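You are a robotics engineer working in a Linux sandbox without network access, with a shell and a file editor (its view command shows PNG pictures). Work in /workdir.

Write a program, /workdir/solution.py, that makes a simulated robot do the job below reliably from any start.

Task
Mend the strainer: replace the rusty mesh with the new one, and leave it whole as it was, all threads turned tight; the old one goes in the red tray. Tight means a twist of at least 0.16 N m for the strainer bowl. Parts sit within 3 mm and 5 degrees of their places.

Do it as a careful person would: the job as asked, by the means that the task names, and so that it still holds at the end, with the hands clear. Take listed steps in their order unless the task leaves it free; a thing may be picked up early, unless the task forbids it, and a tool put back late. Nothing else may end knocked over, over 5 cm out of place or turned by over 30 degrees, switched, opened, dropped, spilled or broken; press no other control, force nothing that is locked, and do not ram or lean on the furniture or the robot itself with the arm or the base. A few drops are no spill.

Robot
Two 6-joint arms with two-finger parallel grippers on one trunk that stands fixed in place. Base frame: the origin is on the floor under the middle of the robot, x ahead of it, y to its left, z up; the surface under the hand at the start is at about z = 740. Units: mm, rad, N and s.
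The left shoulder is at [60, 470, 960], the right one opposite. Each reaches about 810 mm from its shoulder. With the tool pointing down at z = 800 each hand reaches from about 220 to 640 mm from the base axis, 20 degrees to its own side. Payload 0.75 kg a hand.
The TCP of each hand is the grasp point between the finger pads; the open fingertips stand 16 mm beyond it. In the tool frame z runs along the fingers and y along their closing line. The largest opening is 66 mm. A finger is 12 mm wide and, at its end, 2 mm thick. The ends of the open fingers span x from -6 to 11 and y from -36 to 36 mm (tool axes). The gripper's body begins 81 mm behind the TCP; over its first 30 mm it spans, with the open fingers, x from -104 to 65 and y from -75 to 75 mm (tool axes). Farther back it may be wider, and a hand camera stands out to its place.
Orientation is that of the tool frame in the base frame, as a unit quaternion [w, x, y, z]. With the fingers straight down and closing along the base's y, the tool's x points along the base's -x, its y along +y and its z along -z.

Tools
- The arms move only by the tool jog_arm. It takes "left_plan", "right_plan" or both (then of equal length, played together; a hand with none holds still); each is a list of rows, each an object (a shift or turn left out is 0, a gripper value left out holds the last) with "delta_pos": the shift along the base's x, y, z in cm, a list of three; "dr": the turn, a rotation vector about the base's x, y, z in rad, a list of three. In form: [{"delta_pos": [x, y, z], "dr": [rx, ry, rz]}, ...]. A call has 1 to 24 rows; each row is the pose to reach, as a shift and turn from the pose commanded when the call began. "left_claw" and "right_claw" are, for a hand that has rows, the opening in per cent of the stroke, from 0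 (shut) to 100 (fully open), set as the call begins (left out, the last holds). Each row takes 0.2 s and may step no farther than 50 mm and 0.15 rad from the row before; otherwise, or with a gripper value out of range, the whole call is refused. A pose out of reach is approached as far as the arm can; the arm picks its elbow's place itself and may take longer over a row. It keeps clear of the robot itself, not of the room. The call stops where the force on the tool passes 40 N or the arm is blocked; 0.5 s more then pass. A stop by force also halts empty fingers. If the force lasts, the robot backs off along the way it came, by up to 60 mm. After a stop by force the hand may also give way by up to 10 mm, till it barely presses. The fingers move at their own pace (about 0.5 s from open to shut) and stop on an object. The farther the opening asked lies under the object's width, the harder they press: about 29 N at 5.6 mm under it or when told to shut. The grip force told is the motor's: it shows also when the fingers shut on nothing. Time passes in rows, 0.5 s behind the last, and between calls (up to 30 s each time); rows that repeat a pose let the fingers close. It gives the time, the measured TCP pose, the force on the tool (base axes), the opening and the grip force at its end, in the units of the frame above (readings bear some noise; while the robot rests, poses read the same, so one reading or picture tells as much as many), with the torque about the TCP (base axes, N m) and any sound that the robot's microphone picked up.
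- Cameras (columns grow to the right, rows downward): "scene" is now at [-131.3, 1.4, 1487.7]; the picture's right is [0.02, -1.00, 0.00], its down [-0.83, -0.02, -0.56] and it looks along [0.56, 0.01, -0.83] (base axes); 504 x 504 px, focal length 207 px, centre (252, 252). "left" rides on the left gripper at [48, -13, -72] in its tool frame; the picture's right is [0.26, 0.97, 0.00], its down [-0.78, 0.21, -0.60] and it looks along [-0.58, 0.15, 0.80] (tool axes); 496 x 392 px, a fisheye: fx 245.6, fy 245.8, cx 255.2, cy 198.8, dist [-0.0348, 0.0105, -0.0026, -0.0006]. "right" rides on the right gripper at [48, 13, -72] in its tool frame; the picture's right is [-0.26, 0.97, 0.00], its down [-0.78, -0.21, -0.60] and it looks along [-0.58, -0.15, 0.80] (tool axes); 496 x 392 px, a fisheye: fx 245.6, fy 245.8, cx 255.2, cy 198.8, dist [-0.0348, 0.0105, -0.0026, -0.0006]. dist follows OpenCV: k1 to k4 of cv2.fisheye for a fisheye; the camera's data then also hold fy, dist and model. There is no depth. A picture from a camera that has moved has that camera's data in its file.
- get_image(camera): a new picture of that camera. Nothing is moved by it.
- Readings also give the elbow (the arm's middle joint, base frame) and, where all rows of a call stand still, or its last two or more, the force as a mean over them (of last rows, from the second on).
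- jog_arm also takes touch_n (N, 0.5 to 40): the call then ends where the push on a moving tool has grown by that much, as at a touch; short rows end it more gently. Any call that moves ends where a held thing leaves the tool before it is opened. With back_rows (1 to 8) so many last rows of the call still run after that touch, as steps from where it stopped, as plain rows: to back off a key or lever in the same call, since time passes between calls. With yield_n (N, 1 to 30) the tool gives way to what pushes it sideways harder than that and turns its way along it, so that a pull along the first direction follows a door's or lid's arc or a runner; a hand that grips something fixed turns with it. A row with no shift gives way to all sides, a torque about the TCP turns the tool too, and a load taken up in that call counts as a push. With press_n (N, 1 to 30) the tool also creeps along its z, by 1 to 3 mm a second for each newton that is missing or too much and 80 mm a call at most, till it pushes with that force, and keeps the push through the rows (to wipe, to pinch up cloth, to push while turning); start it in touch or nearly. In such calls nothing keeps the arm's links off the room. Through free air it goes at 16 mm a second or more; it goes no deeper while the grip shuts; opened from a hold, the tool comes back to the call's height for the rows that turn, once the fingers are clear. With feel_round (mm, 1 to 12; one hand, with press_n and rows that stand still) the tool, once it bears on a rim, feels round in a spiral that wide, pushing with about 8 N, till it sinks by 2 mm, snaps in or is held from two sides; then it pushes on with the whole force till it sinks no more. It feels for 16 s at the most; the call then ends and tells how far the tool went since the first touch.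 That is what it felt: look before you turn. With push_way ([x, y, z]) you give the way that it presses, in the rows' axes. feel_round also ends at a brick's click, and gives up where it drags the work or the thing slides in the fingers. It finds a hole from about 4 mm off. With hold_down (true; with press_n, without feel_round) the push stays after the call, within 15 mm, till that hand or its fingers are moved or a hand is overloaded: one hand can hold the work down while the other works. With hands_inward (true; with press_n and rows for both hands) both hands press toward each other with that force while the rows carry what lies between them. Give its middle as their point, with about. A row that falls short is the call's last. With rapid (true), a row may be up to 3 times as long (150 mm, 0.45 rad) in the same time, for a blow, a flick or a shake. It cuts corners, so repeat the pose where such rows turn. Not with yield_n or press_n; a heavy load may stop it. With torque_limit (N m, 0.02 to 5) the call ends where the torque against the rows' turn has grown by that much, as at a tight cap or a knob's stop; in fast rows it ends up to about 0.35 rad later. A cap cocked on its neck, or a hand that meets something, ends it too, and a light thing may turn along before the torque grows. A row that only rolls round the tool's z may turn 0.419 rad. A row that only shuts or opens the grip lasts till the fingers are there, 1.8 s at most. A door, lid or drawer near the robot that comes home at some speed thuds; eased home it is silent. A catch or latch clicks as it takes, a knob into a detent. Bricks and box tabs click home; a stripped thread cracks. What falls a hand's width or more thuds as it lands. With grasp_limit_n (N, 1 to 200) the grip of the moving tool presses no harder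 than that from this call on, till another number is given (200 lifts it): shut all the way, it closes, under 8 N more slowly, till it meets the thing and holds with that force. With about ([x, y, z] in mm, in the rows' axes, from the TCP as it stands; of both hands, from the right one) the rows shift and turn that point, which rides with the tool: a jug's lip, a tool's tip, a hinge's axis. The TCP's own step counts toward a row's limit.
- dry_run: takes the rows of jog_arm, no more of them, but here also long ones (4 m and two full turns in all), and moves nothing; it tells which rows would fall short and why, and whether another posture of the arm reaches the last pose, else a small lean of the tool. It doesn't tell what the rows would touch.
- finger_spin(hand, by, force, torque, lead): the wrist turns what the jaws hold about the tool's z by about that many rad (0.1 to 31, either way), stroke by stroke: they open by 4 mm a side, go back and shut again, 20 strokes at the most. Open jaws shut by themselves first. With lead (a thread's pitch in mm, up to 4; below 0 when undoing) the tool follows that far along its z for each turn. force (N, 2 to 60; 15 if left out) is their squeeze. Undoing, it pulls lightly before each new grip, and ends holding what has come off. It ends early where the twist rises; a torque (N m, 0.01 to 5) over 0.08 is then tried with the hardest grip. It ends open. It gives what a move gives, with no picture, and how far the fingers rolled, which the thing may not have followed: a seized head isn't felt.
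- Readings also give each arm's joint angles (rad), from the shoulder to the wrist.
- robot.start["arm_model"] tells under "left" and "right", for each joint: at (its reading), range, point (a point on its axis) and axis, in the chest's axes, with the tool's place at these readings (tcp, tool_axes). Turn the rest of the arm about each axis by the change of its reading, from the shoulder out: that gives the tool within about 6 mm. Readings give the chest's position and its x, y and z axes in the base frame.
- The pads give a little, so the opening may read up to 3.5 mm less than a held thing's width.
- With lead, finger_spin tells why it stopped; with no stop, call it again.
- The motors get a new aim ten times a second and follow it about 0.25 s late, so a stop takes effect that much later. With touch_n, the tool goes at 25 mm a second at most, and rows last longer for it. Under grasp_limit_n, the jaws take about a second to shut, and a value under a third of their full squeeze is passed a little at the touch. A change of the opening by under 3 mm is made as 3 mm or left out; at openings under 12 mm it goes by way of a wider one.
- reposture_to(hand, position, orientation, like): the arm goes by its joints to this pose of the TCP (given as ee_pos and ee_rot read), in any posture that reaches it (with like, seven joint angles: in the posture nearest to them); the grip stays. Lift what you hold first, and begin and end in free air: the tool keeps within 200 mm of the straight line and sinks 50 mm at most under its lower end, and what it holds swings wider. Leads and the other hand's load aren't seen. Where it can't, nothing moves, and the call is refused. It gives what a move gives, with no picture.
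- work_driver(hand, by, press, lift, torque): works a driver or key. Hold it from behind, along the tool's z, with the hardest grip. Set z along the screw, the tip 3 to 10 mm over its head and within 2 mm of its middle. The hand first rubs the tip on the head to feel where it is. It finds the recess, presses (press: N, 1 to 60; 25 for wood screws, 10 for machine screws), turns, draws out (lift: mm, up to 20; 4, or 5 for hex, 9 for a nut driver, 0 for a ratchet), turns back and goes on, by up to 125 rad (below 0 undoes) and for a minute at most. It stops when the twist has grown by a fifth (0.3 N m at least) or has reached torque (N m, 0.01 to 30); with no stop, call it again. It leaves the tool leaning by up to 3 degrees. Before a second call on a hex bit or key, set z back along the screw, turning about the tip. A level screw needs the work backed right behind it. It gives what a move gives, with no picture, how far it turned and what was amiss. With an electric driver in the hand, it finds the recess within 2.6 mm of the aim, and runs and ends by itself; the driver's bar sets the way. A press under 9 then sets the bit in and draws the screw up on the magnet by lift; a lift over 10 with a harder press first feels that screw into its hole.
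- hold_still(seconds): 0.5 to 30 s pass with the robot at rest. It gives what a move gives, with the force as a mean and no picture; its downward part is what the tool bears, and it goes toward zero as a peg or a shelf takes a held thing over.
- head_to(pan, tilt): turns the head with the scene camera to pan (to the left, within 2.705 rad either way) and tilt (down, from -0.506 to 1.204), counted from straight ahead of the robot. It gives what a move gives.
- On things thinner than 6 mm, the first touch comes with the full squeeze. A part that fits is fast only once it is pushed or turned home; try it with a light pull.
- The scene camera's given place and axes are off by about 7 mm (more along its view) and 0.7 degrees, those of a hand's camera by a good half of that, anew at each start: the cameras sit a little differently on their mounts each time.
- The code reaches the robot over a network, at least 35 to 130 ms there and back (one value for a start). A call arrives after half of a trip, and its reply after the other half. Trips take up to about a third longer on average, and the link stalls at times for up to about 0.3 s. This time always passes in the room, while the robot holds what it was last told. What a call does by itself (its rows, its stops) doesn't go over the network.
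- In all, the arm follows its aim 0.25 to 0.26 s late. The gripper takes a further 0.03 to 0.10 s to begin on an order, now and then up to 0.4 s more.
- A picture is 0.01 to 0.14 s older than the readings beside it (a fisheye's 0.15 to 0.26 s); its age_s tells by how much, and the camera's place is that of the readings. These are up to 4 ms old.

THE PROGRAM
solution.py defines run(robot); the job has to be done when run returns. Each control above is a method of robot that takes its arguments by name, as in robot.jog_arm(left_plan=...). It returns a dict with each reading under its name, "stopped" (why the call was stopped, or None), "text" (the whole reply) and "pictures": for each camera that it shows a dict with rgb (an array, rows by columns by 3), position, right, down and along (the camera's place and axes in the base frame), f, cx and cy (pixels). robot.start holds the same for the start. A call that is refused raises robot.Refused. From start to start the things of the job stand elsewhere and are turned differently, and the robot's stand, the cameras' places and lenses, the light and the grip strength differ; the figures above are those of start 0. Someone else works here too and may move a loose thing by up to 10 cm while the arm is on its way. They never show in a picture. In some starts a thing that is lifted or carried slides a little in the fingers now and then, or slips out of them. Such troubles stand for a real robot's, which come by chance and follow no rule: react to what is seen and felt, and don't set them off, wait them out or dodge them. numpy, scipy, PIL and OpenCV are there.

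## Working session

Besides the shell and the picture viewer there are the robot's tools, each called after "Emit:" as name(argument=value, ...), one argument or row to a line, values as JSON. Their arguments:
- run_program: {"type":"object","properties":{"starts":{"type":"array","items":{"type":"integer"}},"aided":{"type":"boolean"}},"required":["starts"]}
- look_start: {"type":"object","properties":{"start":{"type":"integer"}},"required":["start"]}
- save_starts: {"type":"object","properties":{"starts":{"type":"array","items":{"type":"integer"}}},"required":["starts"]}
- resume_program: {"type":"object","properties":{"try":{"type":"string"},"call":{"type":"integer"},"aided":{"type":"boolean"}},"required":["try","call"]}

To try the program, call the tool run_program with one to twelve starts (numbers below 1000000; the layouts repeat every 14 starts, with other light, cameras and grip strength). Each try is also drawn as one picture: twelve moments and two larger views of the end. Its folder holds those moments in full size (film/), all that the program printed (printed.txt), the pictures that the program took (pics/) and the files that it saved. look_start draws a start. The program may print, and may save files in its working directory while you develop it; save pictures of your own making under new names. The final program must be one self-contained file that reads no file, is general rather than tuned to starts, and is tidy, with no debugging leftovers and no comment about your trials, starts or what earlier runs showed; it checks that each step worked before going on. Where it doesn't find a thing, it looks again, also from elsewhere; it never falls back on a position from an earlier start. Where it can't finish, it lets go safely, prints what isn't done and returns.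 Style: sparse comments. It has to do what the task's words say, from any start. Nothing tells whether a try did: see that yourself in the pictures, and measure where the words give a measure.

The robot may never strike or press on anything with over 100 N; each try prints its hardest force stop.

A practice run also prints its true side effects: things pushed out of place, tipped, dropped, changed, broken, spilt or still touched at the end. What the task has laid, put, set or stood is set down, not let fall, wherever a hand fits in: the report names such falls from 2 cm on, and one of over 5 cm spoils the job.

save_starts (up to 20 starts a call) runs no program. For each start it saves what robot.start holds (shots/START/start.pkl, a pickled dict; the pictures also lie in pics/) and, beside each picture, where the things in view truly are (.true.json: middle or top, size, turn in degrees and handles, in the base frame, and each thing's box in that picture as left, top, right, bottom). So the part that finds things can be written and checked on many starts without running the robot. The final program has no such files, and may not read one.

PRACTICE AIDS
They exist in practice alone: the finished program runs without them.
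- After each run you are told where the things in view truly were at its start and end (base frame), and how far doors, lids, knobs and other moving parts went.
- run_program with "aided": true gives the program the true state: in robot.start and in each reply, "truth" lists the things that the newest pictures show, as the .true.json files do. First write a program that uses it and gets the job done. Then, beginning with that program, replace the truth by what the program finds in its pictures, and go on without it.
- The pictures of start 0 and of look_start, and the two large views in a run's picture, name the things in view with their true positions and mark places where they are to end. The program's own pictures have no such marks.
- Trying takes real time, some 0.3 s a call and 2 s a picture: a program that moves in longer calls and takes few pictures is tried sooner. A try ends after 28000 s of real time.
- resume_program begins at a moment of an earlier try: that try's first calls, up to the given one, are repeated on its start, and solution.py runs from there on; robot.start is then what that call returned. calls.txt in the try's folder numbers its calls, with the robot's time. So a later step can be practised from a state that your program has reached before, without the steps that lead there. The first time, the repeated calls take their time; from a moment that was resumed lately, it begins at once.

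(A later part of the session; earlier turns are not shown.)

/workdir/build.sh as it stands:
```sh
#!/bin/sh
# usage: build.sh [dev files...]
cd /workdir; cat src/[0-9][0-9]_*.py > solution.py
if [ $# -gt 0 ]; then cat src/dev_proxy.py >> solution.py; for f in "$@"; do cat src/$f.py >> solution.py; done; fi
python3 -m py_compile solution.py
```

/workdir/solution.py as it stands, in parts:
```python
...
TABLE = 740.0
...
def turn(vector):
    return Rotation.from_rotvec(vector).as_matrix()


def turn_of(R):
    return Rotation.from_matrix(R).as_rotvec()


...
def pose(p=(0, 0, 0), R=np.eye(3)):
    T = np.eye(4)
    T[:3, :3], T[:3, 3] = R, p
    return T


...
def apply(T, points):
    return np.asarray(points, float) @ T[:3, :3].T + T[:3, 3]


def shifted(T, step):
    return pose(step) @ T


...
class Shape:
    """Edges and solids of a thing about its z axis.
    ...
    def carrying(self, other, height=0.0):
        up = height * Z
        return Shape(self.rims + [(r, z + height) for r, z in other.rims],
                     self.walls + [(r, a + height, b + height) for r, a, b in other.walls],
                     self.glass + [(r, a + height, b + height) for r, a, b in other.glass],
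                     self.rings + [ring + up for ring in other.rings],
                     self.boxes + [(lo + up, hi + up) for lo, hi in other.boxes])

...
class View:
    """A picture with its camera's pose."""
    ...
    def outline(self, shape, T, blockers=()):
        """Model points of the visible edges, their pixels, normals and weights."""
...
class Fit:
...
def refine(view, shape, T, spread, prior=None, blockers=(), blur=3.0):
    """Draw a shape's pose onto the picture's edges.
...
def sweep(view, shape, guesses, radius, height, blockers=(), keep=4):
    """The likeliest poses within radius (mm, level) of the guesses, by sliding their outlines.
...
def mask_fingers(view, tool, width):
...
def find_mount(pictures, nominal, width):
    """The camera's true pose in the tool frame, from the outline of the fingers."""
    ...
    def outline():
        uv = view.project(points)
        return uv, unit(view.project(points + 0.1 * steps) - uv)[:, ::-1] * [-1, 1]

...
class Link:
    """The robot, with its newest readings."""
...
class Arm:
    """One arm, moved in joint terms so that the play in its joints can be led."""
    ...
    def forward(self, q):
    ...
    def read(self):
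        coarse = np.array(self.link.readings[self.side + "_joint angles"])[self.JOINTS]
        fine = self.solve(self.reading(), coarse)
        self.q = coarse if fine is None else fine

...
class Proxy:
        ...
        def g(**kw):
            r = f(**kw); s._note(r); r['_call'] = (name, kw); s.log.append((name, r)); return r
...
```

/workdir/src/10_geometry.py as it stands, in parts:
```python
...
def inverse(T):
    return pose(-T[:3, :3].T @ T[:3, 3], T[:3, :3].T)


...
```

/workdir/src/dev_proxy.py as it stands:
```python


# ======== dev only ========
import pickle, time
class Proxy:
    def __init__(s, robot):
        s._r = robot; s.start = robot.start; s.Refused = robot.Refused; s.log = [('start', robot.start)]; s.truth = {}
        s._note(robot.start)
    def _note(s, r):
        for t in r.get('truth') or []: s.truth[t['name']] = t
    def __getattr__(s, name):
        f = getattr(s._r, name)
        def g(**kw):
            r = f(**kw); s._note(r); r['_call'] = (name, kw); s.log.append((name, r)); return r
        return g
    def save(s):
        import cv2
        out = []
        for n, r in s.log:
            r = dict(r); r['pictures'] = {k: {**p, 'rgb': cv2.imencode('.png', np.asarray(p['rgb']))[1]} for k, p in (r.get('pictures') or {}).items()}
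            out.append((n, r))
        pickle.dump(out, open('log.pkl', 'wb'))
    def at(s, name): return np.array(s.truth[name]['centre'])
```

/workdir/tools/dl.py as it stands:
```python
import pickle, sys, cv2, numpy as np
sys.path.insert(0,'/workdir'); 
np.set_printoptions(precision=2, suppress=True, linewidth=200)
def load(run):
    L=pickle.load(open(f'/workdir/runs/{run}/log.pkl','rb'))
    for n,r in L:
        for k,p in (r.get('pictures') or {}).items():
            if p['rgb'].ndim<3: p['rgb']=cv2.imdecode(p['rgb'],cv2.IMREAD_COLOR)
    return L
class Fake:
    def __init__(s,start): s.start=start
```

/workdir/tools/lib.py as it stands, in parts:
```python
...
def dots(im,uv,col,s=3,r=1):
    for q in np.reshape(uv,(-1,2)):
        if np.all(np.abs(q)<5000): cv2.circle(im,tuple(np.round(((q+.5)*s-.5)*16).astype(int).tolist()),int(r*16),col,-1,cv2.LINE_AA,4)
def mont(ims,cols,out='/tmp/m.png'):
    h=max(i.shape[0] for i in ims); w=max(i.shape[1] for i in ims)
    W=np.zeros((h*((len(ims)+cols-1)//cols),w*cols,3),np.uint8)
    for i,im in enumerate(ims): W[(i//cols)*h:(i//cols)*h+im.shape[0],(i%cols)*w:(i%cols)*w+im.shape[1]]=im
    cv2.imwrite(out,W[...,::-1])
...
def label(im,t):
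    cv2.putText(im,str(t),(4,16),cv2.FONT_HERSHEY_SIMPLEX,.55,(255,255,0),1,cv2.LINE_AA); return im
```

```bash
cd /workdir && cat > /tmp/a.py <<'EOF'
import sys; sys.path.insert(0,'/workdir/tools')
from dl import *
from lib import mont,label
L=load('007_start1')
P=[r['pictures']['right'] for n,r in L[1:] if 'right' in r.get('pictures',{})]
mont([label(P[i]['rgb'].copy(),i) for i in (0,2,4,10,11,12)],3)
print(L[0][1]['truth'])
EOF
python3 /tmp/a.py; cat tools/fit0.py | head -90
```

```text
[{'name': 'strainer head', 'centre': [497.0, -147.0, 799.0], 'size': [170.0, 120.0, 119.0], 'yaw': -165.0, 'tilt': 0, 'foot_top_z': [740.0, 859.0]}, {'name': 'new mesh', 'centre': [519.0, 122.0, 774.0], 'size': [30.0, 30.0, 52.0], 'yaw': 180.0, 'tilt': 0, 'foot_top_z': [748.0, 800.0]}, {'name': 'strainer cover', 'centre': [497.0, -147.0, 856.0], 'size': [58.0, 58.0, 116.0], 'yaw': -165.0, 'tilt': 0, 'foot_top_z': [798.0, 914.0]}, {'name': 'scrap', 'top': [419.0, -397.0, 744.0], 'size': [124.0, 104.0], 'yaw': -71.0}, {'name': 'red tray', 'centre': [419.0, -397.0, 755.0], 'size': [130.0, 110.0, 30.0], 'yaw': -71.0, 'tilt': 0, 'foot_top_z': [740.0, 770.0]}, {'name': 'strainer board', 'centre': [500.0, 189.0, 744.0], 'size': [200.0, 240.0, 8.0], 'yaw': -89.0, 'tilt': 0, 'foot_top_z': [740.0, 748.0]}]
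from lib import *
from scipy.ndimage import map_coordinates, gaussian_filter1d
def hit_cyl(C,P,r,z0,z1):
    d=P-C; a=d[:,0]**2+d[:,1]**2+1e-9; b=C[0]*d[:,0]+C[1]*d[:,1]; c=C[0]**2+C[1]**2-r*r
    disc=b*b-a*c; s=np.sqrt(np.maximum(disc,0)); t0=(-b-s)/a; t1=(-b+s)/a
    dz=np.where(np.abs(d[:,2])<1e-9,1e-9,d[:,2]); u0=(z0-C[2])/dz; u1=(z1-C[2])/dz
    lo=np.maximum(np.maximum(t0,np.minimum(u0,u1)),0); hi=np.minimum(np.minimum(t1,np.maximum(u0,u1)),1)
    return (disc>0)&(hi>lo)
def hit_box(C,P,lo,hi):
    d=P-C; d=np.where(np.abs(d)<1e-9,1e-9,d); a=(np.array(lo)-C)/d; b=(np.array(hi)-C)/d
    return np.minimum(np.maximum(a,b).min(1),1)>np.maximum(np.minimum(a,b).max(1),0)
def ring(r,z,n=48):
    a=np.arange(n)*2*np.pi/n; return np.stack([r*np.cos(a),r*np.sin(a),z+0*a],1),np.stack([-np.sin(a),np.cos(a),0*a],1)
def seg(a,b,n):
    a=np.array(a,float);b=np.array(b,float); s=(np.arange(n)+.5)/n
    return a+s[:,None]*(b-a),np.tile((b-a)/np.linalg.norm(b-a),(n,1))
def sides(C,r,z0,z1,n):
    d=max(np.hypot(C[0],C[1]),r+1e-3); a=math.atan2(C[1],C[0]); b=math.acos(r/d); o=[]
    for s in (-1,1):
        x,y=r*math.cos(a+s*b),r*math.sin(a+s*b); o.append(seg([x,y,z0],[x,y,z1],n))
    return np.concatenate([o[0][0],o[1][0]]),np.concatenate([o[0][1],o[1][1]])
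def cat(L): return np.concatenate([l[0] for l in L]),np.concatenate([l[1] for l in L])
def find(p,uv,nrm,L,pull=None):
    img=p.setdefault('_f',np.sqrt(cv2.GaussianBlur(p['rgb'].astype(np.float32),(0,0),.6)+4)*16)
    s=np.arange(-L-1,L+1.01,.5); tan=np.stack([-nrm[:,1],nrm[:,0]],1); prof=0
    for k in (-1,0,1):
        q=(uv+k*tan)[:,None]+s[None,:,None]*nrm[:,None]
        prof=prof+cv2.remap(img,q[...,0].astype(np.float32),q[...,1].astype(np.float32),cv2.INTER_LINEAR)/3
    g=np.linalg.norm(prof[:,2:]-prof[:,:-2],axis=2); s=s[1:-1]
    pk=(g[:,1:-1]>=g[:,2:])&(g[:,1:-1]>g[:,:-2])
    sc=np.where(pk,np.sqrt(g[:,1:-1])*np.exp(-.5*(s[1:-1]/(.7*L))**2),0)
    j=sc.argmax(1)+1; i=np.arange(len(j)); a,b,c=g[i,j-1],g[i,j],g[i,j+1]
    off=s[j]+.25*(a-c)/np.minimum(a-2*b+c,-1e-6)
    return off,np.where(sc.max(1)>0,b,0)
def fingermask(p):
    if '_m' not in p:
        g=cv2.GaussianBlur(p['rgb'],(0,0),1).astype(int); m=((g.max(2)<70)&(g[...,2]-g[...,0]<8)).astype(np.uint8)
        m=cv2.morphologyEx(m,cv2.MORPH_OPEN,np.ones((3,3))); n,l=cv2.connectedComponents(m)
        keep=np.unique(np.r_[l[-3,:],l[0,0],l[0,-1]]); m=np.isin(l,keep[keep>0]).astype(np.uint8)
        p['_m']=cv2.dilate(m,np.ones((9,9)))
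    return p['_m']
def free(p,uv):
    h,w=p['rgb'].shape[:2]; ok=(uv[:,0]>3)&(uv[:,0]<w-4)&(uv[:,1]>3)&(uv[:,1]<h-4)
    q=np.clip(np.round(uv).astype(int),0,[w-1,h-1]); return ok&(fingermask(p)[q[:,1],q[:,0]]==0)
def bundle(items,model,dims,freed,Ls=(10,8,5,4,3,2,2),prior=(.1,30),verbose=True):
    """items: dicts p, Ro, to (object pose), x (6: camera pose correction)"""
    dims=dict(dims)
    def cam(it,x):
        p=it['p']; R=it['Ro'].T@rotv(x[:3])@camR(p); C=it['Ro'].T@(p['position']+x[3:]-it['to']); return R,C
    for n,L in enumerate(Ls):
        for it in items:
            R,C=cam(it,it['x']); P,T,vis=it.get('model',model)(C,dims,True); p=it['p']
            uv=proj(p,P,R,C); t=proj(p,P+.1*T,R,C)-uv; t/=np.linalg.norm(t,axis=1,keepdims=True)+1e-12; nr=np.stack([-t[:,1],t[:,0]],1)
            off,st=find(p,uv,nr,L); k=vis&free(p,uv)&(st>2.5)
            it['k']=k; it['n']=nr[k]; it['q']=(uv+off[:,None]*nr)[k]; it['w']=np.minimum(st[k]/8,1); it['uv']=uv[vis]
        fr=freed if n>=3 else []
        def res1(it,x,d):
            R,C=cam(it,x); P,T,_=it.get('model',model)(C,d,False)
            return np.r_[((proj(it['p'],P[it['k']],R,C)-it['q'])*it['n']).sum(1)*it['w'],x[:3]/prior[0],x[3:]/prior[1]]
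        for rep in range(3):
            H=np.zeros((6*len(items)+len(fr),)*2); g=np.zeros(len(H))
            for i,it in enumerate(items):
                r=res1(it,it['x'],dims); J=[]
                for j in range(6):
                    e=np.zeros(6); e[j]=1e-4 if j<3 else 1e-2; J.append((res1(it,it['x']+e,dims)-r)/e[j])
                for f in fr: J.append((res1(it,it['x'],{**dims,f:dims[f]+.01})-r)/.01)
                J=np.array(J).T; w=1/(1+(r/(.15*L+.1))**2); w[-6:]=1
                idx=np.r_[6*i:6*i+6,6*len(items):len(H)]
                H[np.ix_(idx,idx)]+=J.T@(J*w[:,None]); g[idx]+=J.T@(w*r); it['r']=r[:-6]
            H[range(6*len(items),len(H)),range(6*len(items),len(H))]+=.5
            dx=-np.linalg.solve(H,g)
            for i,it in enumerate(items): it['x']=it['x']+dx[6*i:6*i+6]
            for j,f in enumerate(fr): dims[f]+=dx[6*len(items)+j]
    if verbose: print({k:round(v,2) for k,v in dims.items()})
    return dims
def show(it,s=3,box=None):
    im=up(it['p'],s); dots(im,it['uv'],(255,0,0),s,1); dots(im,it['q'],(255,255,0),s,.7)
    lo=np.maximum(it['uv'].min(0)-10,0)*s; hi=(it['uv'].max(0)+10)*s
    return im[int(lo[1]):int(hi[1]),int(lo[0]):int(hi[0])]
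def plate(C,d):
    a,b,z=d['a'],d['b'],d['pz']; K=[(a,b),(-a,b),(-a,-b),(a,-b)]
    return cat([seg((*K[i],z),(*K[(i+1)%4],z),24 if i%2==0 else 17) for i in range(4)])
def covered(C,d,vis):
    P,T=cat([plate(C,d),ring(d['cr'],d['cz0']),sides(C,d['cr'],d['cz0'],d['cz1'],18),ring(d['cr'],d['cz1']),ring(d['cr2'],d['cz2']),ring(d['kr'],d['kz'],24),sides(C,d['kr'],d['cz2'],d['kz'],3),ring(d['br'],d['pz']),sides(C,d['br'],d['pz'],d['cz0'],6)])
    v=None
    if vis:
        e=.3; v=~(hit_cyl(C,P,d['cr']-e,d['cz0'],d['cz1']-e)|hit_cyl(C,P,d['cr2']-e,d['cz0'],d['cz2']-e)|hit_cyl(C,P,d['kr']-e,d['cz0'],d['kz']-e)|hit_cyl(C,P,d['br']-e,0,d['cz0']-e)|hit_box(C,P,(-80,-14,20),(80,14,52))|hit_box(C,P,(42,-22,0),(58,22,56))|hit_box(C,P,(-58,-22,0),(-42,22,56)))
    return P,T,v
```

View /tmp/m.png

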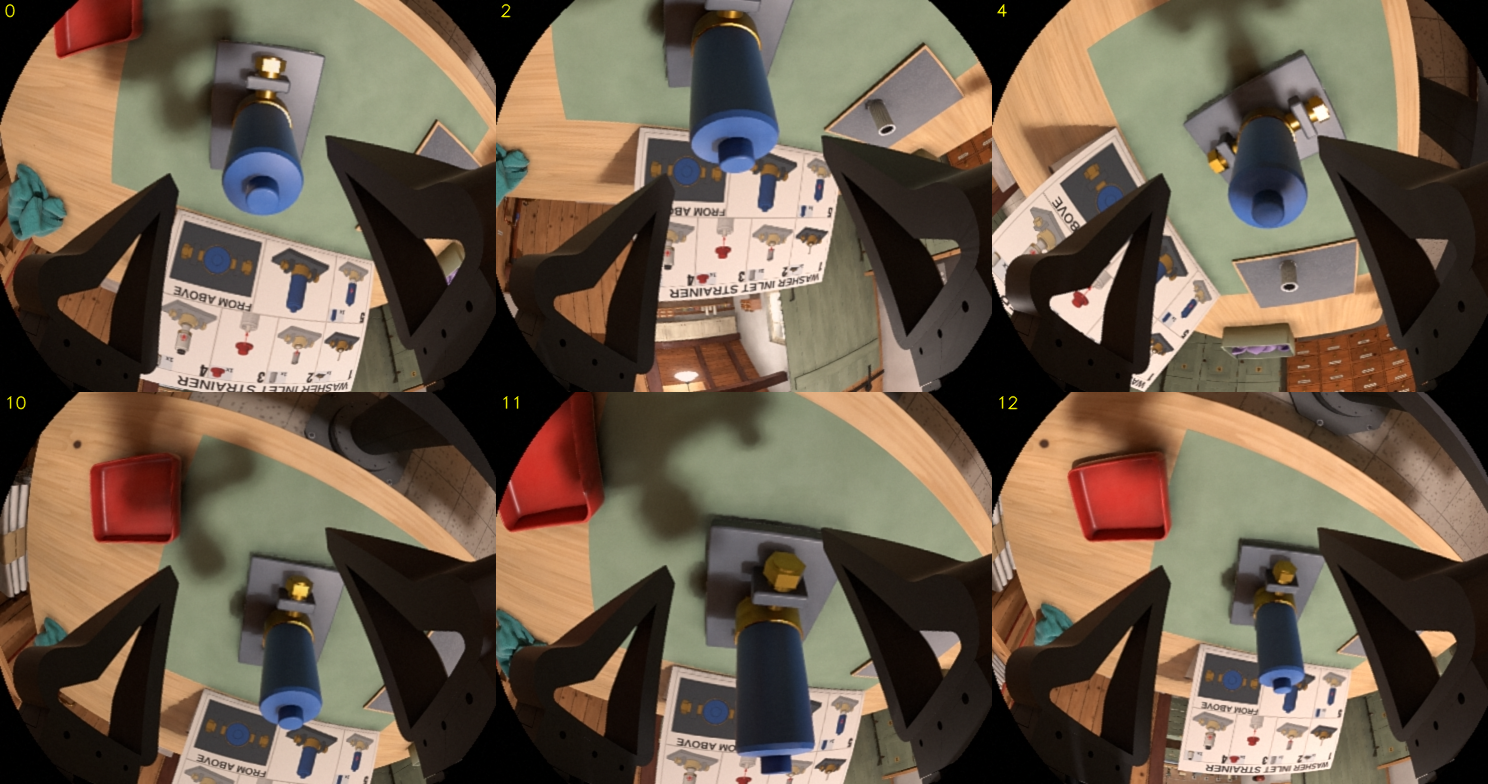

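```bash
cd /workdir
cat > src/30_shapes.py <<'EOF'


# ---------------------------------------------------------------- the things (mm, from each one's foot)

def rectangle(a, b, z):
    return np.array([[a, b, z], [-a, b, z], [-a, -b, z], [a, -b, z]], float)


def box(low, high):
    return np.array(low, float), np.array(high, float)


SEAT = 58.0
HEAD = Shape(rims=[(30.5, SEAT)], walls=[(30.5, 24, SEAT)],
             rings=[rectangle(85, 60, 12), rectangle(85, 60, 0)],
             boxes=[box((-85, -60, 0), (85, 60, 12)), box((-80, -14, 20), (80, 14, 52)),
                    box((44, -22, 0), (58, 22, 56)), box((-58, -22, 0), (-44, 22, 56))])
COVER = Shape(rims=[(28.8, 0), (28.8, 98), (27, 102), (10, 116)],
              walls=[(28.8, 0, 98), (27, 98, 102), (10, 102, 116)])
EOF
./build.sh; cat > tools/t1.py <<'EOF'
import sys; sys.path.insert(0,'/workdir/tools')
from dl import *
from solution import *
from lib import mont,label,dots
import time
def views(run,sides=('right','left')):
    L=load(run); link=Link(Fake(L[0][1])); arms={s:Arm(link,s) for s in ('left','right')}
    raw={s:[] for s in arms}
    for n,r in L[1:]:
        link.readings.update(r)
        if n=='get_image':
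            for s in arms:
                if s in r['pictures']: arms[s].read(); raw[s].append((r['pictures'][s],arms[s].q.copy(),arms[s].width))
    out={}
    for s in sides:
        A=arms[s]; A.mount,ok=find_mount([p for p,q,w in raw[s][:4]],A.nominal_mount,66.)
        V=[]
        for p,q,w in raw[s]:
            T=A.forward(q)[0]; v=View(p,T@A.mount); v.q=q; mask_fingers(v,T,w); V.append(v)
        out[s]=(A,V,ok)
    return L,out
def draw(v,shape,T,s=2,blockers=(),crop=True):
    im=cv2.resize(np.ascontiguousarray(v.lens['rgb']),None,fx=s,fy=s,interpolation=cv2.INTER_CUBIC)
    uv=v.outline(shape,T,blockers)[1]; dots(im,uv,(255,255,0),s,.8)
    if not crop or not len(uv): return im
    lo=np.maximum(uv.min(0)-12,0)*s; hi=(uv.max(0)+12)*s
    return im[int(lo[1]):int(hi[1]),int(lo[0]):int(hi[0])].copy()
if __name__=='__main__':
  WHOLE=HEAD.carrying(COVER,SEAT); res={}
  for run in sys.argv[1:]:
    L,out=views(run); h=[t for t in L[0][1]['truth'] if t['name']=='strainer head'][0]
    T0=pose([*h['centre'][:2],TABLE],turn(math.radians(h['yaw'])*Z)); ims=[]
    for s,(A,V,ok) in out.items():
        print(run,s,'mount',A.mount[:3,3]-A.nominal_mount[:3,3],round(ok,2))
        for i,v in enumerate(V):
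            t=time.process_time()
            c=sweep(v,WHOLE,[shifted(T0,dz*Z) for dz in (-10,0,10)],30,100,keep=4)
            fits=[refine(v,WHOLE,T,[.08,.08,.08,20,20,15],blur=5) for T in c]; f=max(fits,key=lambda f:f.score)
            f=refine(v,WHOLE,f.T,[.08,.08,.08,20,20,15],blur=2)
            print(i,'top',apply(f.T,174*Z)-apply(T0,174*Z),'seat',apply(f.T,58*Z)-apply(T0,58*Z),'rot',np.degrees(turn_of(f.T[:3,:3]@T0[:3,:3].T)),'%.2f'%f.score,np.array([g.score for g in fits]),'%.2fs'%(time.process_time()-t))
            ims.append(label(draw(v,WHOLE,f.T,1.5),i)); res.setdefault((run,s),[]).append((v.q,f.T,f.score,T0))
    mont(ims,6)
  pickle.dump(res,open('/tmp/res.pkl','wb'))
EOF
python3 tools/t1.py 007_start1
```

```text
007_start1 right mount [-0.67  1.99  1.26] 0.96
0 top [-1.43 -6.98 -7.06] seat [-6.89 -6.85 -6.93] rot [ 0.06  2.7  -0.4 ] 0.79 [0.79 0.79 0.79 0.79] 0.11s
1 top [ 0.63 -8.49 -5.71] seat [-5.64 -8.94 -5.54] rot [-0.22  3.1   0.01] 0.75 [0.75 0.75 0.75 0.75] 0.10s
2 top [  3.13 -11.01  -8.33] seat [ -2.19 -11.54  -8.21] rot [-0.26  2.63  0.09] 0.76 [0.76 0.76 0.76 0.76] 0.10s
3 top [ 0.9  -8.84 -8.64] seat [-3.96 -8.14 -8.54] rot [ 0.33  2.4  -0.64] 0.71 [0.71 0.71 0.71 0.71] 0.11s
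4 top [-1.91 -5.08 -2.01] seat [-8.72 -4.1  -1.81] rot [0.57 3.35 2.87] 0.65 [0.65 0.65 0.65 0.65] 0.11s
5 top [-0.81 -3.29  1.01] seat [-6.4   0.61  1.21] rot [1.95 2.74 1.04] 0.72 [0.73 0.73 0.73 0.73] 0.11s
6 top [-3.38 -7.04 -9.57] seat [-8.89 -6.73 -9.44] rot [0.16 2.72 0.34] 0.78 [0.78 0.78 0.78 0.78] 0.11s
7 top [ -1.61 -13.91  -7.76] seat [ -7.1  -17.2   -7.58] rot [-1.62  2.71  0.25] 0.77 [0.77 0.77 0.77 0.77] 0.11s
8 top [-1.39 -8.99 -6.65] seat [ -8.51 -10.36  -6.43] rot [-0.65  3.53  1.  ] 0.78 [0.77 0.77 0.77 0.77] 0.12s
9 top [-1.35 -6.55 -5.75] seat [-6.57 -6.66 -5.63] rot [-0.07  2.58 -0.56] 0.80 [0.8 0.8 0.8 0.8] 0.12s
10 top [-0.33 -7.21 -7.48] seat [-5.93 -5.85 -7.33] rot [ 0.66  2.77 -0.47] 0.74 [0.74 0.75 0.75 0.75] 0.12s
11 top [  8.27 -11.05  -9.  ] seat [  4.51 -10.9   -8.94] rot [ 0.06  1.86 -0.93] 0.64 [0.59 0.64 0.53 0.58] 0.11s
12 top [  2.35  -8.65 -14.95] seat [ -2.14  -7.07 -14.85] rot [ 0.76  2.22 -0.9 ] 0.72 [0.72 0.73 0.72 0.68] 0.12s
007_start1 left mount [ 4.42  2.74 -2.01] 0.95
0 top [ 5.94  4.93 -5.88] seat [ 3.98  2.87 -5.85] rot [-0.99  1.    3.28] 0.80 [0.8 0.8 0.8 0.8] 0.12s
1 top [10.04  8.29 -5.39] seat [11.54  7.42 -5.38] rot [-0.46 -0.73  3.7 ] 0.85 [0.85 0.85 0.85 0.85] 0.11s
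2 top [ 7.12 12.37 -5.76] seat [ 9.94 12.36 -5.72] rot [-0.05 -1.4   3.56] 0.83 [0.83 0.83 0.83 0.83] 0.12s
3 top [ 9.08  2.14 -5.35] seat [ 8.57  0.31 -5.33] rot [-0.89  0.27  3.02] 0.81 [0.81 0.7  0.7  0.81] 0.11s
4 top [13.66  5.47 -6.86] seat [15.56  4.48 -6.84] rot [-0.52 -0.92  4.13] 0.82 [0.82 0.82 0.77 0.69] 0.11s
```

View /tmp/m.png

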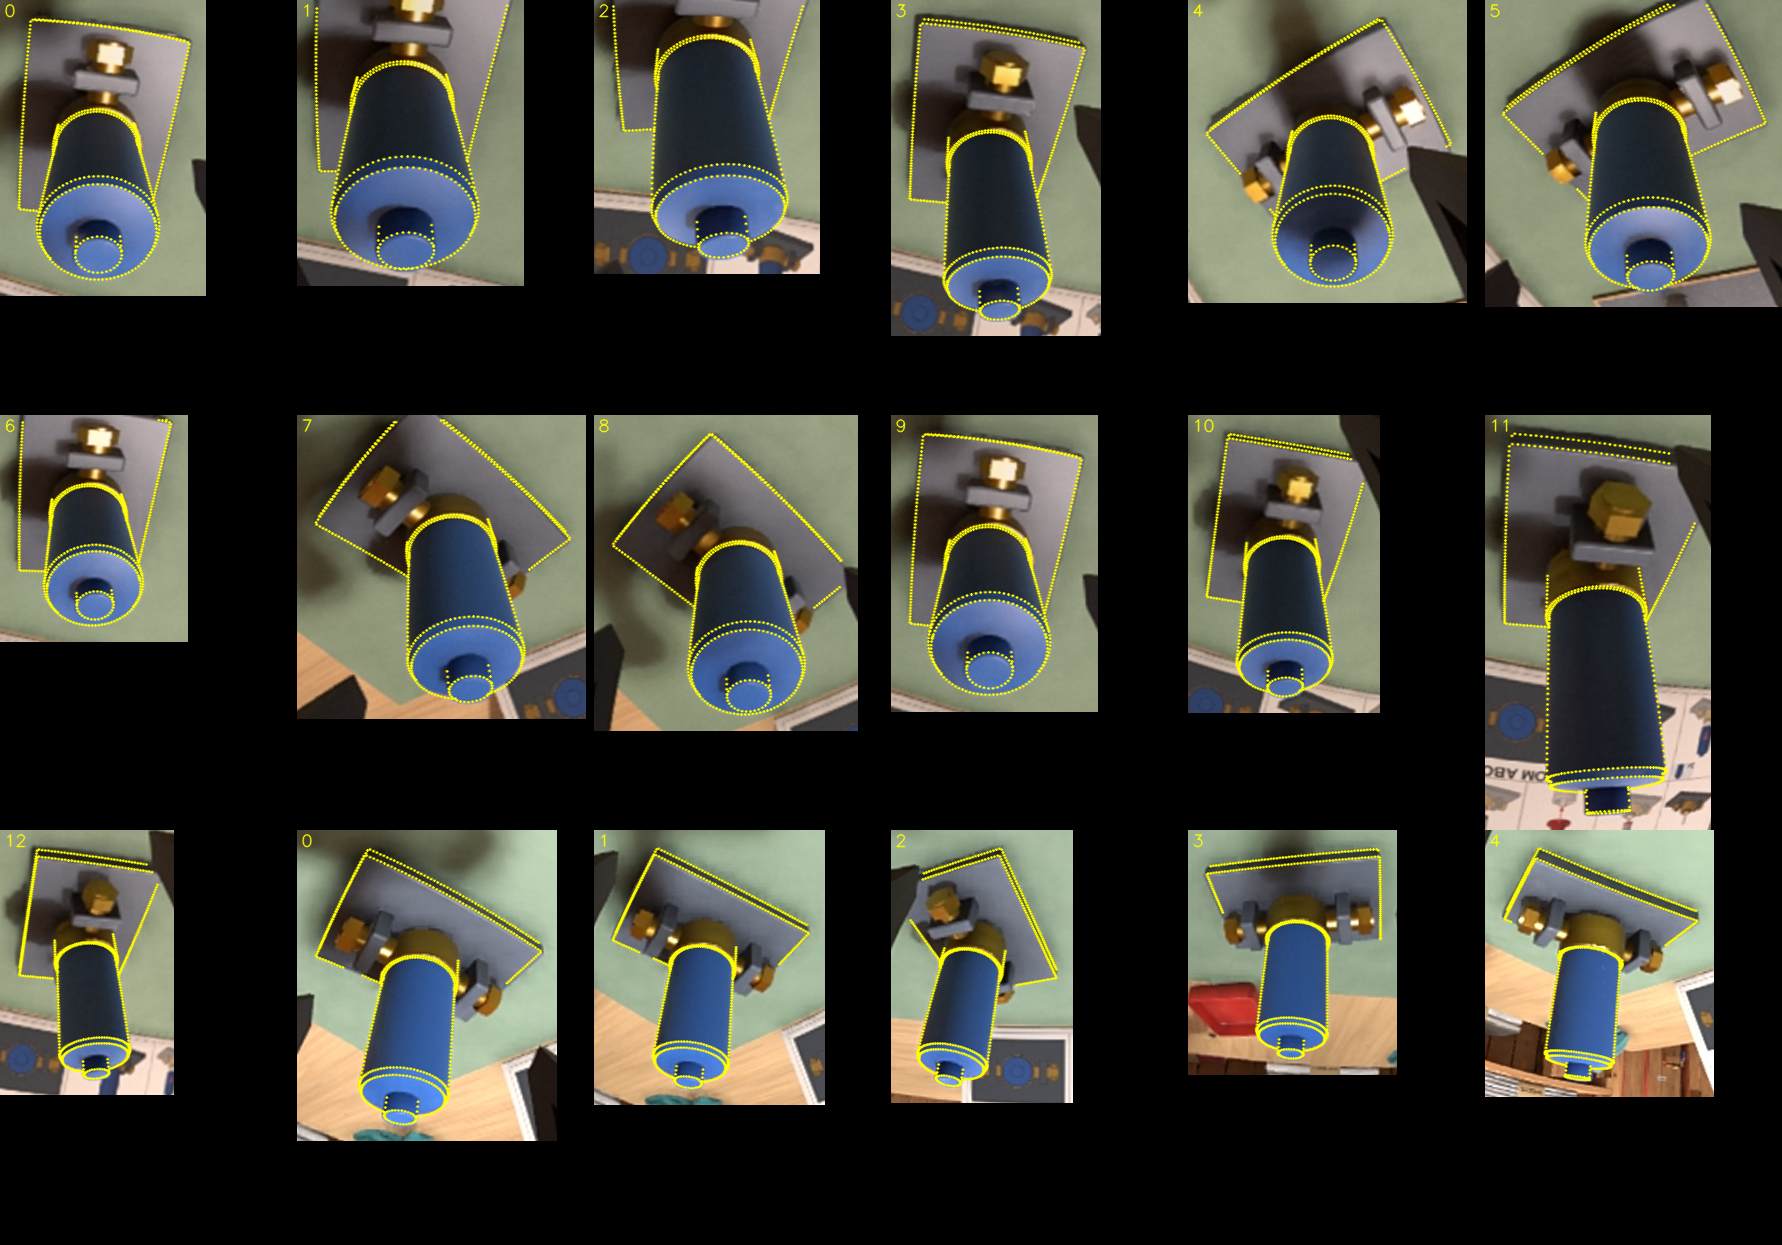

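```bash
cd /workdir && python3 tools/t1.py 007_start1 007_start7 007_start10 007_start18 > /tmp/o.txt; grep mount /tmp/o.txt; awk '{print $(NF-5)}' /tmp/o.txt | tr '\n' ' ' | head -c 600; cat > tools/t2.py <<'EOF'
import sys; sys.path.insert(0,'/workdir/tools')
from t1 import *
from scipy.optimize import least_squares
res=pickle.load(open('/tmp/res.pkl','rb'))
for (run,s),R in res.items():
    if s=='left': continue
    L,out=views(run,(s,)); A,V,ok=out[s]
    T0=R[0][3]
    obs=[(v.q,inverse(v.T)@T) for v,(q,T,sc,_) in zip(V,R)]
    def model(x,q):
        T,J=A.forward(q)
        qq=q+x[:6]; 
        qq[1]+=x[12]*J[2,1]/500; qq[2]+=x[13]*J[2,2]/400; qq[4]+=x[14]*J[2,4]/200; qq[3]+=x[21]*J[2,3]/200
        return pose(x[15:18],turn(x[18:21]))@A.forward(qq)[0]@pose(x[9:12],turn(x[6:9]))@A.mount
    def resid(x):
        r=[]
        for q,C in obs:
            T=model(x,q)@C
            r.append(np.r_[apply(T,130*Z)-apply(T0,130*Z),turn_of(T[:3,:3]@T0[:3,:3].T)*100])
        return np.array(r)
    for name,free in (('bias',range(6)),('bias+base',[*range(6),15,16,17]),('tool',range(6,12)),('bias+tool',range(12)),('bias+tool+flex',[*range(15),21]),('all',range(22))):
        free=list(free); sd=np.array([.04]*6+[.01]*3+[2]*3+[.03]*3+[4]*3+[.02]*3+[.03])[free]
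        def f(y):
            x=np.zeros(22); x[free]=y; return np.r_[resid(x).ravel(),.5*y/sd]
        y=least_squares(f,np.zeros(len(free)),x_scale=sd).x; x=np.zeros(22); x[free]=y
        r=resid(x); print(run,name,'rms',np.sqrt((r**2).mean(0)),np.round(y*np.where(sd<1,1000,1),1))
        if name=='all' and run=='007_start1': print(r)
EOF
python3 tools/t2.py
```

```text
007_start1 right mount [-0.67  1.99  1.26] 0.96
007_start1 left mount [ 4.42  2.74 -2.01] 0.95
007_start7 right mount [ 2.69  0.13 -2.21] 0.95
007_start7 left mount [-1.96  2.07  4.77] 0.94
007_start10 right mount [ 3.98  1.09 -3.59] 0.94
007_start10 left mount [-4.07 -1.3  -1.17] 0.96
007_start18 right mount [-3.27 -1.11 -5.26] 0.96
007_start18 left mount [ 0.85  2.97 -9.74] 0.96
right 0.79 0.75 0.76 0.71 0.65 0.72 0.78 0.77 0.78 0.80 0.74 0.64 0.72 mount 0.80 0.85 0.83 0.81 0.82 mount 0.81 0.78 0.76 0.73 0.65 0.76 0.81 0.77 0.75 0.80 0.76 0.69 0.73 left 0.79 0.85 [0.81 0.80 0.80 mount 0.77 0.73 [0.72 0.71 0.70 0.77 0.74 0.72 0.70 0.78 0.71 0.72 0.70 left 0.81 0.84 0.82 0.81 0.82 right 0.81 0.76 0.72 0.75 [0.69 0.70 0.80 0.76 0.72 0.80 0.75 0.68 0.77 mount 0.77 0.83 0.84 0.83 0.81 007_start1 bias rms [1.53 1.61 1.7  0.79 0.96 2.05] [ 29.4 -20.7  23.  -38.7 -44.5  29.1]
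007_start1 bias+base rms [0.91 0.83 1.18 0.93 0.82 1.53] [ -2.5   6.1   7.4 -39.  -52.4   9.5 -14.   10.1   7.9]
007_start1 tool rms [4.03 4.11 2.78 3.03 1.71 1.8 ] [ 25.5 -32.5  -1.2  -2.4   7.8  -3.9]
007_start1 bias+tool rms [1.42 0.88 1.5  0.81 0.86 1.72] [ 22.7 -12.4  10.7 -35.2 -39.7  24.6   3.8   1.6   1.5   2.3   3.4  -0.9]
007_start1 bias+tool+flex rms [1.28 0.94 0.94 0.74 0.87 1.71] [ 23.  -40.   40.2 -35.5 -39.6  24.8   3.4   4.8   1.5   1.5   3.4   0.2 -25.   35.3 -14.1 -14. ]
007_start1 all rms [0.61 0.39 0.86 0.71 0.72 1.48] [ 47.5 -59.5  43.9 -44.4 -41.4  10.2  -4.3   1.8   0.6   1.6   0.5   0.8 -23.5  35.7 -16.   -6.    8.7  -0.8  -8.7  21.  -50.6 -13.4]
[[ 0.1  -0.13 -1.79 -0.41 -0.26 -1.54]
 [-0.56 -0.06  1.09 -0.62  0.81  0.06]
 [-0.09 -0.16  0.94 -0.37  0.28  1.07]
 [-0.5  -0.35  0.07  0.44 -0.69 -0.88]
 [-0.03 -0.45  0.34 -0.76  1.03  3.98]
 [-0.25 -0.29  0.54  0.31  0.31  0.43]
 [-0.    0.23 -1.23  0.06 -0.11 -0.06]
 [-0.88  0.22  0.99 -0.96  0.22  1.38]
 [ 0.09  0.39 -0.07 -0.81  0.93  0.75]
 [ 0.29  0.26 -0.37 -0.59 -0.47 -1.81]
 [-0.39 -0.32  0.45  0.76 -0.5  -1.04]
 [ 0.73 -0.42  0.11  0.28 -1.09 -0.32]
 [ 1.61  0.95 -1.06  1.56 -1.35 -1.17]]
007_start7 bias rms [1.32 1.09 1.14 1.08 1.61 1.75] [-12.7   1.7 -12.8  22.6  33.9  17.6]
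007_start7 bias+base rms [0.9  0.98 1.19 0.94 0.82 1.72] [-10.2  12.6   4.7  22.5  18.8  18.8   2.9   0.8  11.9]
007_start7 tool rms [2.47 2.18 1.39 1.35 1.61 2.07] [-19.   28.5  30.9   2.   -2.6  -3.5]
007_start7 bias+tool rms [1.2  0.96 1.28 0.71 0.97 1.76] [-11.5  -0.5  -7.1  19.8  24.2  17.7  -5.3  14.2   1.1  -0.2  -0.3  -1.3]
007_start7 bias+tool+flex rms [1.11 0.87 1.25 0.73 0.9  1.75] [-11.5 -17.8  -0.6  19.8  18.6  17.7  -5.2  20.5   1.1  -0.6  -0.3  -1.5 -13.2   0.1   5.6  12.2]
007_start7 all rms [0.7  0.5  0.95 0.67 0.55 1.77] [ 12.6 -52.4  40.1  16.7  26.1  19.8  -0.2   7.5   1.2   1.1   0.1   2.1 -23.8  33.7 -17.3  -2.    0.5   4.6  -4.7  19.2 -21.4  -9.8]
007_start10 bias rms [1.1  2.06 1.36 1.08 2.17 1.45] [-30.2  -7.9  -0.2  49.1  46.1  -5. ]
007_start10 bias+base rms [0.67 1.17 1.3  0.77 1.49 0.95] [-2.4  9.1 24.3 50.2 17.5 10.6 13.3 -6.  16.3]
007_start10 tool rms [5.27 4.19 2.52 2.77 2.38 1.6 ] [-45.3  40.2  27.5   6.3  -6.8  -4.6]
007_start10 bias+tool rms [1.02 1.85 1.33 0.89 1.27 1.07] [-23.9  -5.    1.1  40.3  37.6  -0.4 -17.9  11.6  -0.    0.5  -2.7  -2.6]
007_start10 bias+tool+flex rms [0.88 1.71 1.31 0.86 1.13 1.09] [-23.7 -25.1  15.4  40.2  30.3  -0.2 -17.8  19.   -0.    0.2  -2.7  -3.7 -18.7  10.3   4.5  21.5]
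007_start10 all rms [0.36 0.62 1.01 0.52 0.98 0.86] [  2.  -72.4  69.4  40.9  23.6  14.5  -3.5  10.1   0.9   1.4  -0.    0.9 -35.8  32.9 -10.7   0.3  -3.3   7.7  -3.5  19.3  -2.2  -7.2]
007_start18 bias rms [0.98 1.25 0.74 1.33 0.97 0.6 ] [  5.1   0.7 -10.7 -12.2  16.6 -30. ]
007_start18 bias+base rms [0.7  1.07 0.87 1.24 0.71 0.56] [  4.3  16.   -4.9 -12.3   2.1 -30.4  -0.6  -0.1   8.5]
007_start18 tool rms [1.18 1.37 0.92 1.23 0.58 0.59] [  4.9  12.6 -36.   -0.4   0.3  -3.3]
007_start18 bias+tool rms [0.73 0.62 0.76 0.89 0.42 0.6 ] [  4.1   2.2 -10.  -13.6   8.6 -27.8  -4.5  12.5  -1.7   0.9   0.6  -1.6]
007_start18 bias+tool+flex rms [0.6  0.52 0.72 0.87 0.38 0.6 ] [  4.1  -1.7   3.7 -13.7   9.6 -27.7  -4.5  12.   -1.7   1.    0.6  -1.9  -6.6  20.4  -7.7   0.4]
007_start18 all rms [0.45 0.44 0.66 0.89 0.36 0.6 ] [  8.3 -17.   20.1 -13.6   5.1 -27.3  -4.   10.   -1.7   1.3   0.7  -0.5 -11.   24.9 -11.7  -0.2  -2.1   1.4  -4.7   4.4  -3.5  -7.7]
```

```bash
cd /workdir && head -12 runs/007_start1/calls.txt | cut -c1-200; tail -3 runs/007_start1/calls.txt | cut -c1-200; cat src/exp2.py | head -50; python3 - <<'EOF'
import sys; sys.path.insert(0,'/workdir/tools')
from dl import *
L=load('007_start1'); print(len(L))
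for n,r in L[1:7]: print(n,[k for k in r if k!='_call'], r['text'][:600])
p=[r for n,r in L if n=='get_image'][0]['pictures']['right']; print({k:v for k,v in p.items() if k!='rgb'})
EOF
```

```text
1 2.8 s jog_arm
2 5.0 s jog_arm
3 5.8 s jog_arm
4 6.6 s jog_arm
5 6.7 s get_image
6 8.0 s jog_arm
7 8.8 s jog_arm
8 9.6 s jog_arm
9 9.6 s get_image
10 11.0 s jog_arm
11 11.8 s jog_arm
12 12.6 s jog_arm
74 72.1 s get_image
75 75.3 s jog_arm
76 75.4 s get_image
def run(robot):
    d = Dev(robot)
    try:
        body(d)
    finally:
        d.save()

Z = np.array([0, 0, 1.])
u = lambda a: np.array([math.cos(a), math.sin(a), 0])
EP = np.array([-2.2, 4.2, 3]); ER = rotv(np.radians([1.9, -0.3, -0.8]))
def T(yaw, t): return ER.T @ tool(yaw, t)

def body(d):
    c = d.at('strainer cover'); ax = np.array([c[0], c[1], 0.])
    y1 = radial('left', c)
    d.go('left', ax + 930 * Z - 170 * u(y1), tool(y1, 0.7), n=1)
    y0 = radial('right', c)
    d.go('right', ax + 960 * Z - 40 * u(y0), T(y0, .3), n=1)
    for name, v in (('z', Z), ('rad', u(y0)), ('tan', u(y0 + math.pi / 2))):
        out = []
        for s in (2, 2, 2, 2, 2, -2, -2, -2, -2, -2, 0, 0, 0.5, 0.5, -0.5, -0.5):
            p0 = d.pose('right')[0]
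            r = d.note('step', d.r.jog_arm(right_plan=[{'delta_pos': list(v * s / 10)}]))
            q = d.pose('right')[0] - p0
            out.append(f"{s}:({q@u(y0):.1f},{q@u(y0+math.pi/2):.1f},{q[2]:.1f}|{np.array(r['right_ft_force'])@u(y0):.0f},{r['right_ft_force'][2]:.0f})")
        print(name, ' '.join(out))
    R = T(y0, .3); tip = R @ np.array([3, 0, 16.])
    g = ax + 904 * Z - EP - R @ np.array([3, 0, 13.])
    d.go('right', g + 25 * Z, R); d.pic('right')
    d.go('right', g + 2 * Z, R, step=10); d.pic('right'); d.pic('left')
    d.grip('right', 0); d.pic('right'); d.pic('left')
    for i in range(4):
        d.shift('right', 28 * Z, step=8); d.pic('left')
    d.pic('right')
    P = np.array([580, -250, 0.]); y2 = radial('right', P); R = T(y2, .3)
    g2 = P + (904 - 58) * Z - EP - R @ np.array([3, 0, 13.])
    d.go('right', g2 + 160 * Z, R, n=1); d.pic('left')
    d.go('right', g2 + 20 * Z, R); d.pic('right')
    r = d.shift('right', -30 * Z, step=4, touch_n=4); print(r['text']); d.pic('right')
    d.grip('right', 70); d.shift('right', 50 * Z); d.pic('right')
    d.grip('right', 100)
    for t, back, up in [(0, 30, 950), (0.3, 40, 930), (0.6, 70, 900), (0.9, 100, 860), (0.3, 0, 940)]:
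        d.go('right', ax - back * u(y0) + up * Z, T(y0, t), n=1); d.pic('right')
    print(d.truth['strainer bowl'] if 'strainer bowl' in d.truth else d.truth)
77
jog_arm ['stopped', 'text', 'clock', 'left_ee_pos', 'left_ee_rot', 'left_ft_force', 'left_moment', 'left_grip_width', 'left_finger_force', 'left_joint angles', 'left_elbow', 'right_ee_pos', 'right_ee_rot', 'right_ft_force', 'right_moment', 'right_grip_width', 'right_finger_force', 'right_joint angles', 'right_elbow', "left joints allow a turn about the tool's z of", 'chest position', 'chest axes', 'head pan, tilt', 'truth', 'pictures'] clock: 2.8
left_ee_pos: [299.2, 328.8, 1018.3]
left_ee_rot: [-0.001, 0.245, 0.969, -0.001]
left_ft_force: [8.3, -5.0, 4.2]
left_moment: [0.21, 0.21, -0.01]
left_grip_width: 65.9
left_finger_force: 0.0
left_joint angles: [0.531, -0.255, 0.0, 1.984, 0.002, 1.415, 0.035]
left_elbow: [44.0, 479.0, 1264.8]
right_ee_pos: [334.5, -250.2, 1096.5]
right_ee_rot: [-0.005, -0.001, 1.0, -0.004]
right_ft_force: [-0.5, -0.4, -0.4]
right_moment: [-0.11, 0.0, 0.03]
right_grip_width: 65.9
right_finger_force: 0.0
right_joint angles: [0.675, -0.01, 0.0, 1.463, 0.0, 1.703, 0.672]
right_elbow: [104.0, -434.9, 1261.
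jog_arm ['stopped', 'text', 'clock', 'left_ee_pos', 'left_ee_rot', 'left_ft_force', 'left_moment', 'left_grip_width', 'left_finger_force', 'left_joint angles', 'left_elbow', 'right_ee_pos', 'right_ee_rot', 'right_ft_force', 'right_moment', 'right_grip_width', 'right_finger_force', 'right_joint angles', 'right_elbow', "right joints allow a turn about the tool's z of", 'chest position', 'chest axes', 'head pan, tilt', 'truth', 'pictures'] clock: 5.0
left_ee_pos: [298.9, 329.0, 1018.1]
left_ee_rot: [-0.002, 0.246, 0.969, 0.0]
left_ft_force: [9.2, -5.2, 4.2]
left_moment: [0.25, 0.2, 0.04]
left_grip_width: 65.9
left_finger_force: 0.0
left_joint angles: [0.531, -0.257, 0.0, 1.984, 0.002, 1.415, 0.033]
left_elbow: [44.0, 479.0, 1264.8]
right_ee_pos: [455.1, -176.2, 962.9]
right_ee_rot: [-0.001, -0.312, 0.95, -0.001]
right_ft_force: [-10.7, -6.6, -1.8]
right_moment: [-0.19, 0.18, -0.03]
right_grip_width: 65.9
right_finger_force: 0.1
right_joint angles: [0.641, 0.494, 0.0, 1.187, -0.002, 1.464, 0.005]
right_elbow: [216.0, -354.0, 1195
jog_arm ['stopped', 'text', 'clock', 'left_ee_pos', 'left_ee_rot', 'left_ft_force', 'left_moment', 'left_grip_width', 'left_finger_force', 'left_joint angles', 'left_elbow', 'right_ee_pos', 'right_ee_rot', 'right_ft_force', 'right_moment', 'right_grip_width', 'right_finger_force', 'right_joint angles', 'right_elbow', "right joints allow a turn about the tool's z of", 'chest position', 'chest axes', 'head pan, tilt', 'truth', 'pictures'] clock: 5.8
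left_ee_pos: [298.9, 329.0, 1018.1]
left_ee_rot: [-0.002, 0.246, 0.969, 0.0]
left_ft_force: [7.9, -5.3, 3.5]
left_moment: [0.25, 0.23, 0.0]
left_grip_width: 65.9
left_finger_force: 0.0
left_joint angles: [0.531, -0.257, 0.0, 1.984, 0.002, 1.415, 0.033]
left_elbow: [44.0, 479.0, 1264.8]
right_ee_pos: [457.8, -177.1, 964.5]
right_ee_rot: [-0.001, -0.313, 0.95, 0.0]
right_ft_force: [-11.0, -8.2, -3.9]
right_moment: [0.1, -0.3, -0.02]
right_grip_width: 65.9
right_finger_force: 0.1
right_joint angles: [0.635, 0.499, 0.0, 1.175, 0.0, 1.47, -0.003]
right_elbow: [218.1, -354.0, 1195.0]
righ
jog_arm ['stopped', 'text', 'clock', 'left_ee_pos', 'left_ee_rot', 'left_ft_force', 'left_moment', 'left_grip_width', 'left_finger_force', 'left_joint angles', 'left_elbow', 'right_ee_pos', 'right_ee_rot', 'right_ft_force', 'right_moment', 'right_grip_width', 'right_finger_force', 'right_joint angles', 'right_elbow', "right joints allow a turn about the tool's z of", 'chest position', 'chest axes', 'head pan, tilt', 'truth', 'pictures'] clock: 6.6
left_ee_pos: [298.9, 329.0, 1018.1]
left_ee_rot: [-0.002, 0.246, 0.969, 0.0]
left_ft_force: [8.7, -4.9, 3.8]
left_moment: [0.28, 0.23, 0.03]
left_grip_width: 65.9
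left_finger_force: 0.0
left_joint angles: [0.531, -0.257, 0.0, 1.984, 0.002, 1.415, 0.033]
left_elbow: [44.0, 479.0, 1264.8]
right_ee_pos: [457.5, -177.6, 962.4]
right_ee_rot: [-0.001, -0.313, 0.95, 0.0]
right_ft_force: [13.6, 9.8, 2.8]
right_moment: [-0.09, 0.26, 0.05]
right_grip_width: 65.9
right_finger_force: 0.0
right_joint angles: [0.634, 0.497, 0.0, 1.182, 0.0, 1.463, -0.003]
right_elbow: [218.1, -354.0, 1195.0]
righ
get_image ['stopped', 'text', 'taken', 'truth', 'pictures'] taken
jog_arm ['stopped', 'text', 'clock', 'left_ee_pos', 'left_ee_rot', 'left_ft_force', 'left_moment', 'left_grip_width', 'left_finger_force', 'left_joint angles', 'left_elbow', 'right_ee_pos', 'right_ee_rot', 'right_ft_force', 'right_moment', 'right_grip_width', 'right_finger_force', 'right_joint angles', 'right_elbow', "right joints allow a turn about the tool's z of", 'chest position', 'chest axes', 'head pan, tilt', 'truth', 'pictures'] clock: 8.0
left_ee_pos: [298.9, 329.0, 1018.1]
left_ee_rot: [-0.002, 0.246, 0.969, 0.0]
left_ft_force: [8.6, -5.3, 3.6]
left_moment: [0.26, 0.29, -0.01]
left_grip_width: 65.9
left_finger_force: 0.1
left_joint angles: [0.531, -0.257, 0.0, 1.984, 0.002, 1.415, 0.033]
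left_elbow: [44.0, 479.0, 1264.8]
right_ee_pos: [472.3, -165.1, 944.9]
right_ee_rot: [0.14, -0.31, 0.939, 0.046]
right_ft_force: [12.0, 8.4, -0.3]
right_moment: [-0.05, 0.23, -0.04]
right_grip_width: 65.9
right_finger_force: 0.1
right_joint angles: [0.637, 0.375, 0.0, 1.47, 0.002, 1.0, -0.002]
right_elbow: [193.1, -372.2, 1217.1]
ri
{'position': array([ 410.8, -196. , 1035.2]), 'right': array([-0.37,  0.93, -0.  ]), 'down': array([0.75, 0.3 , 0.6 ]), 'along': array([ 0.55,  0.22, -0.8 ]), 'f': 245.6, 'cx': 255.2, 'cy': 198.8, 'fy': 245.8, 'dist': array([-0.03,  0.01, -0.  , -0.  ]), 'model': 'fisheye', 'age_s': 0.168}
```

```bash
cd /workdir && python3 - <<'EOF'
import sys; sys.path.insert(0,'/workdir/tools')
from lib import *
L=load('005_start0')
ims=[]
for i in (60,76,84,86,88,90,92):
    r=L[i][1]
    for k,p in r['pictures'].items():
        if k=='right': ims.append(label(p['rgb'].copy(),i))
mont(ims[:6],3)
EOF
```

```text
(no output)
```

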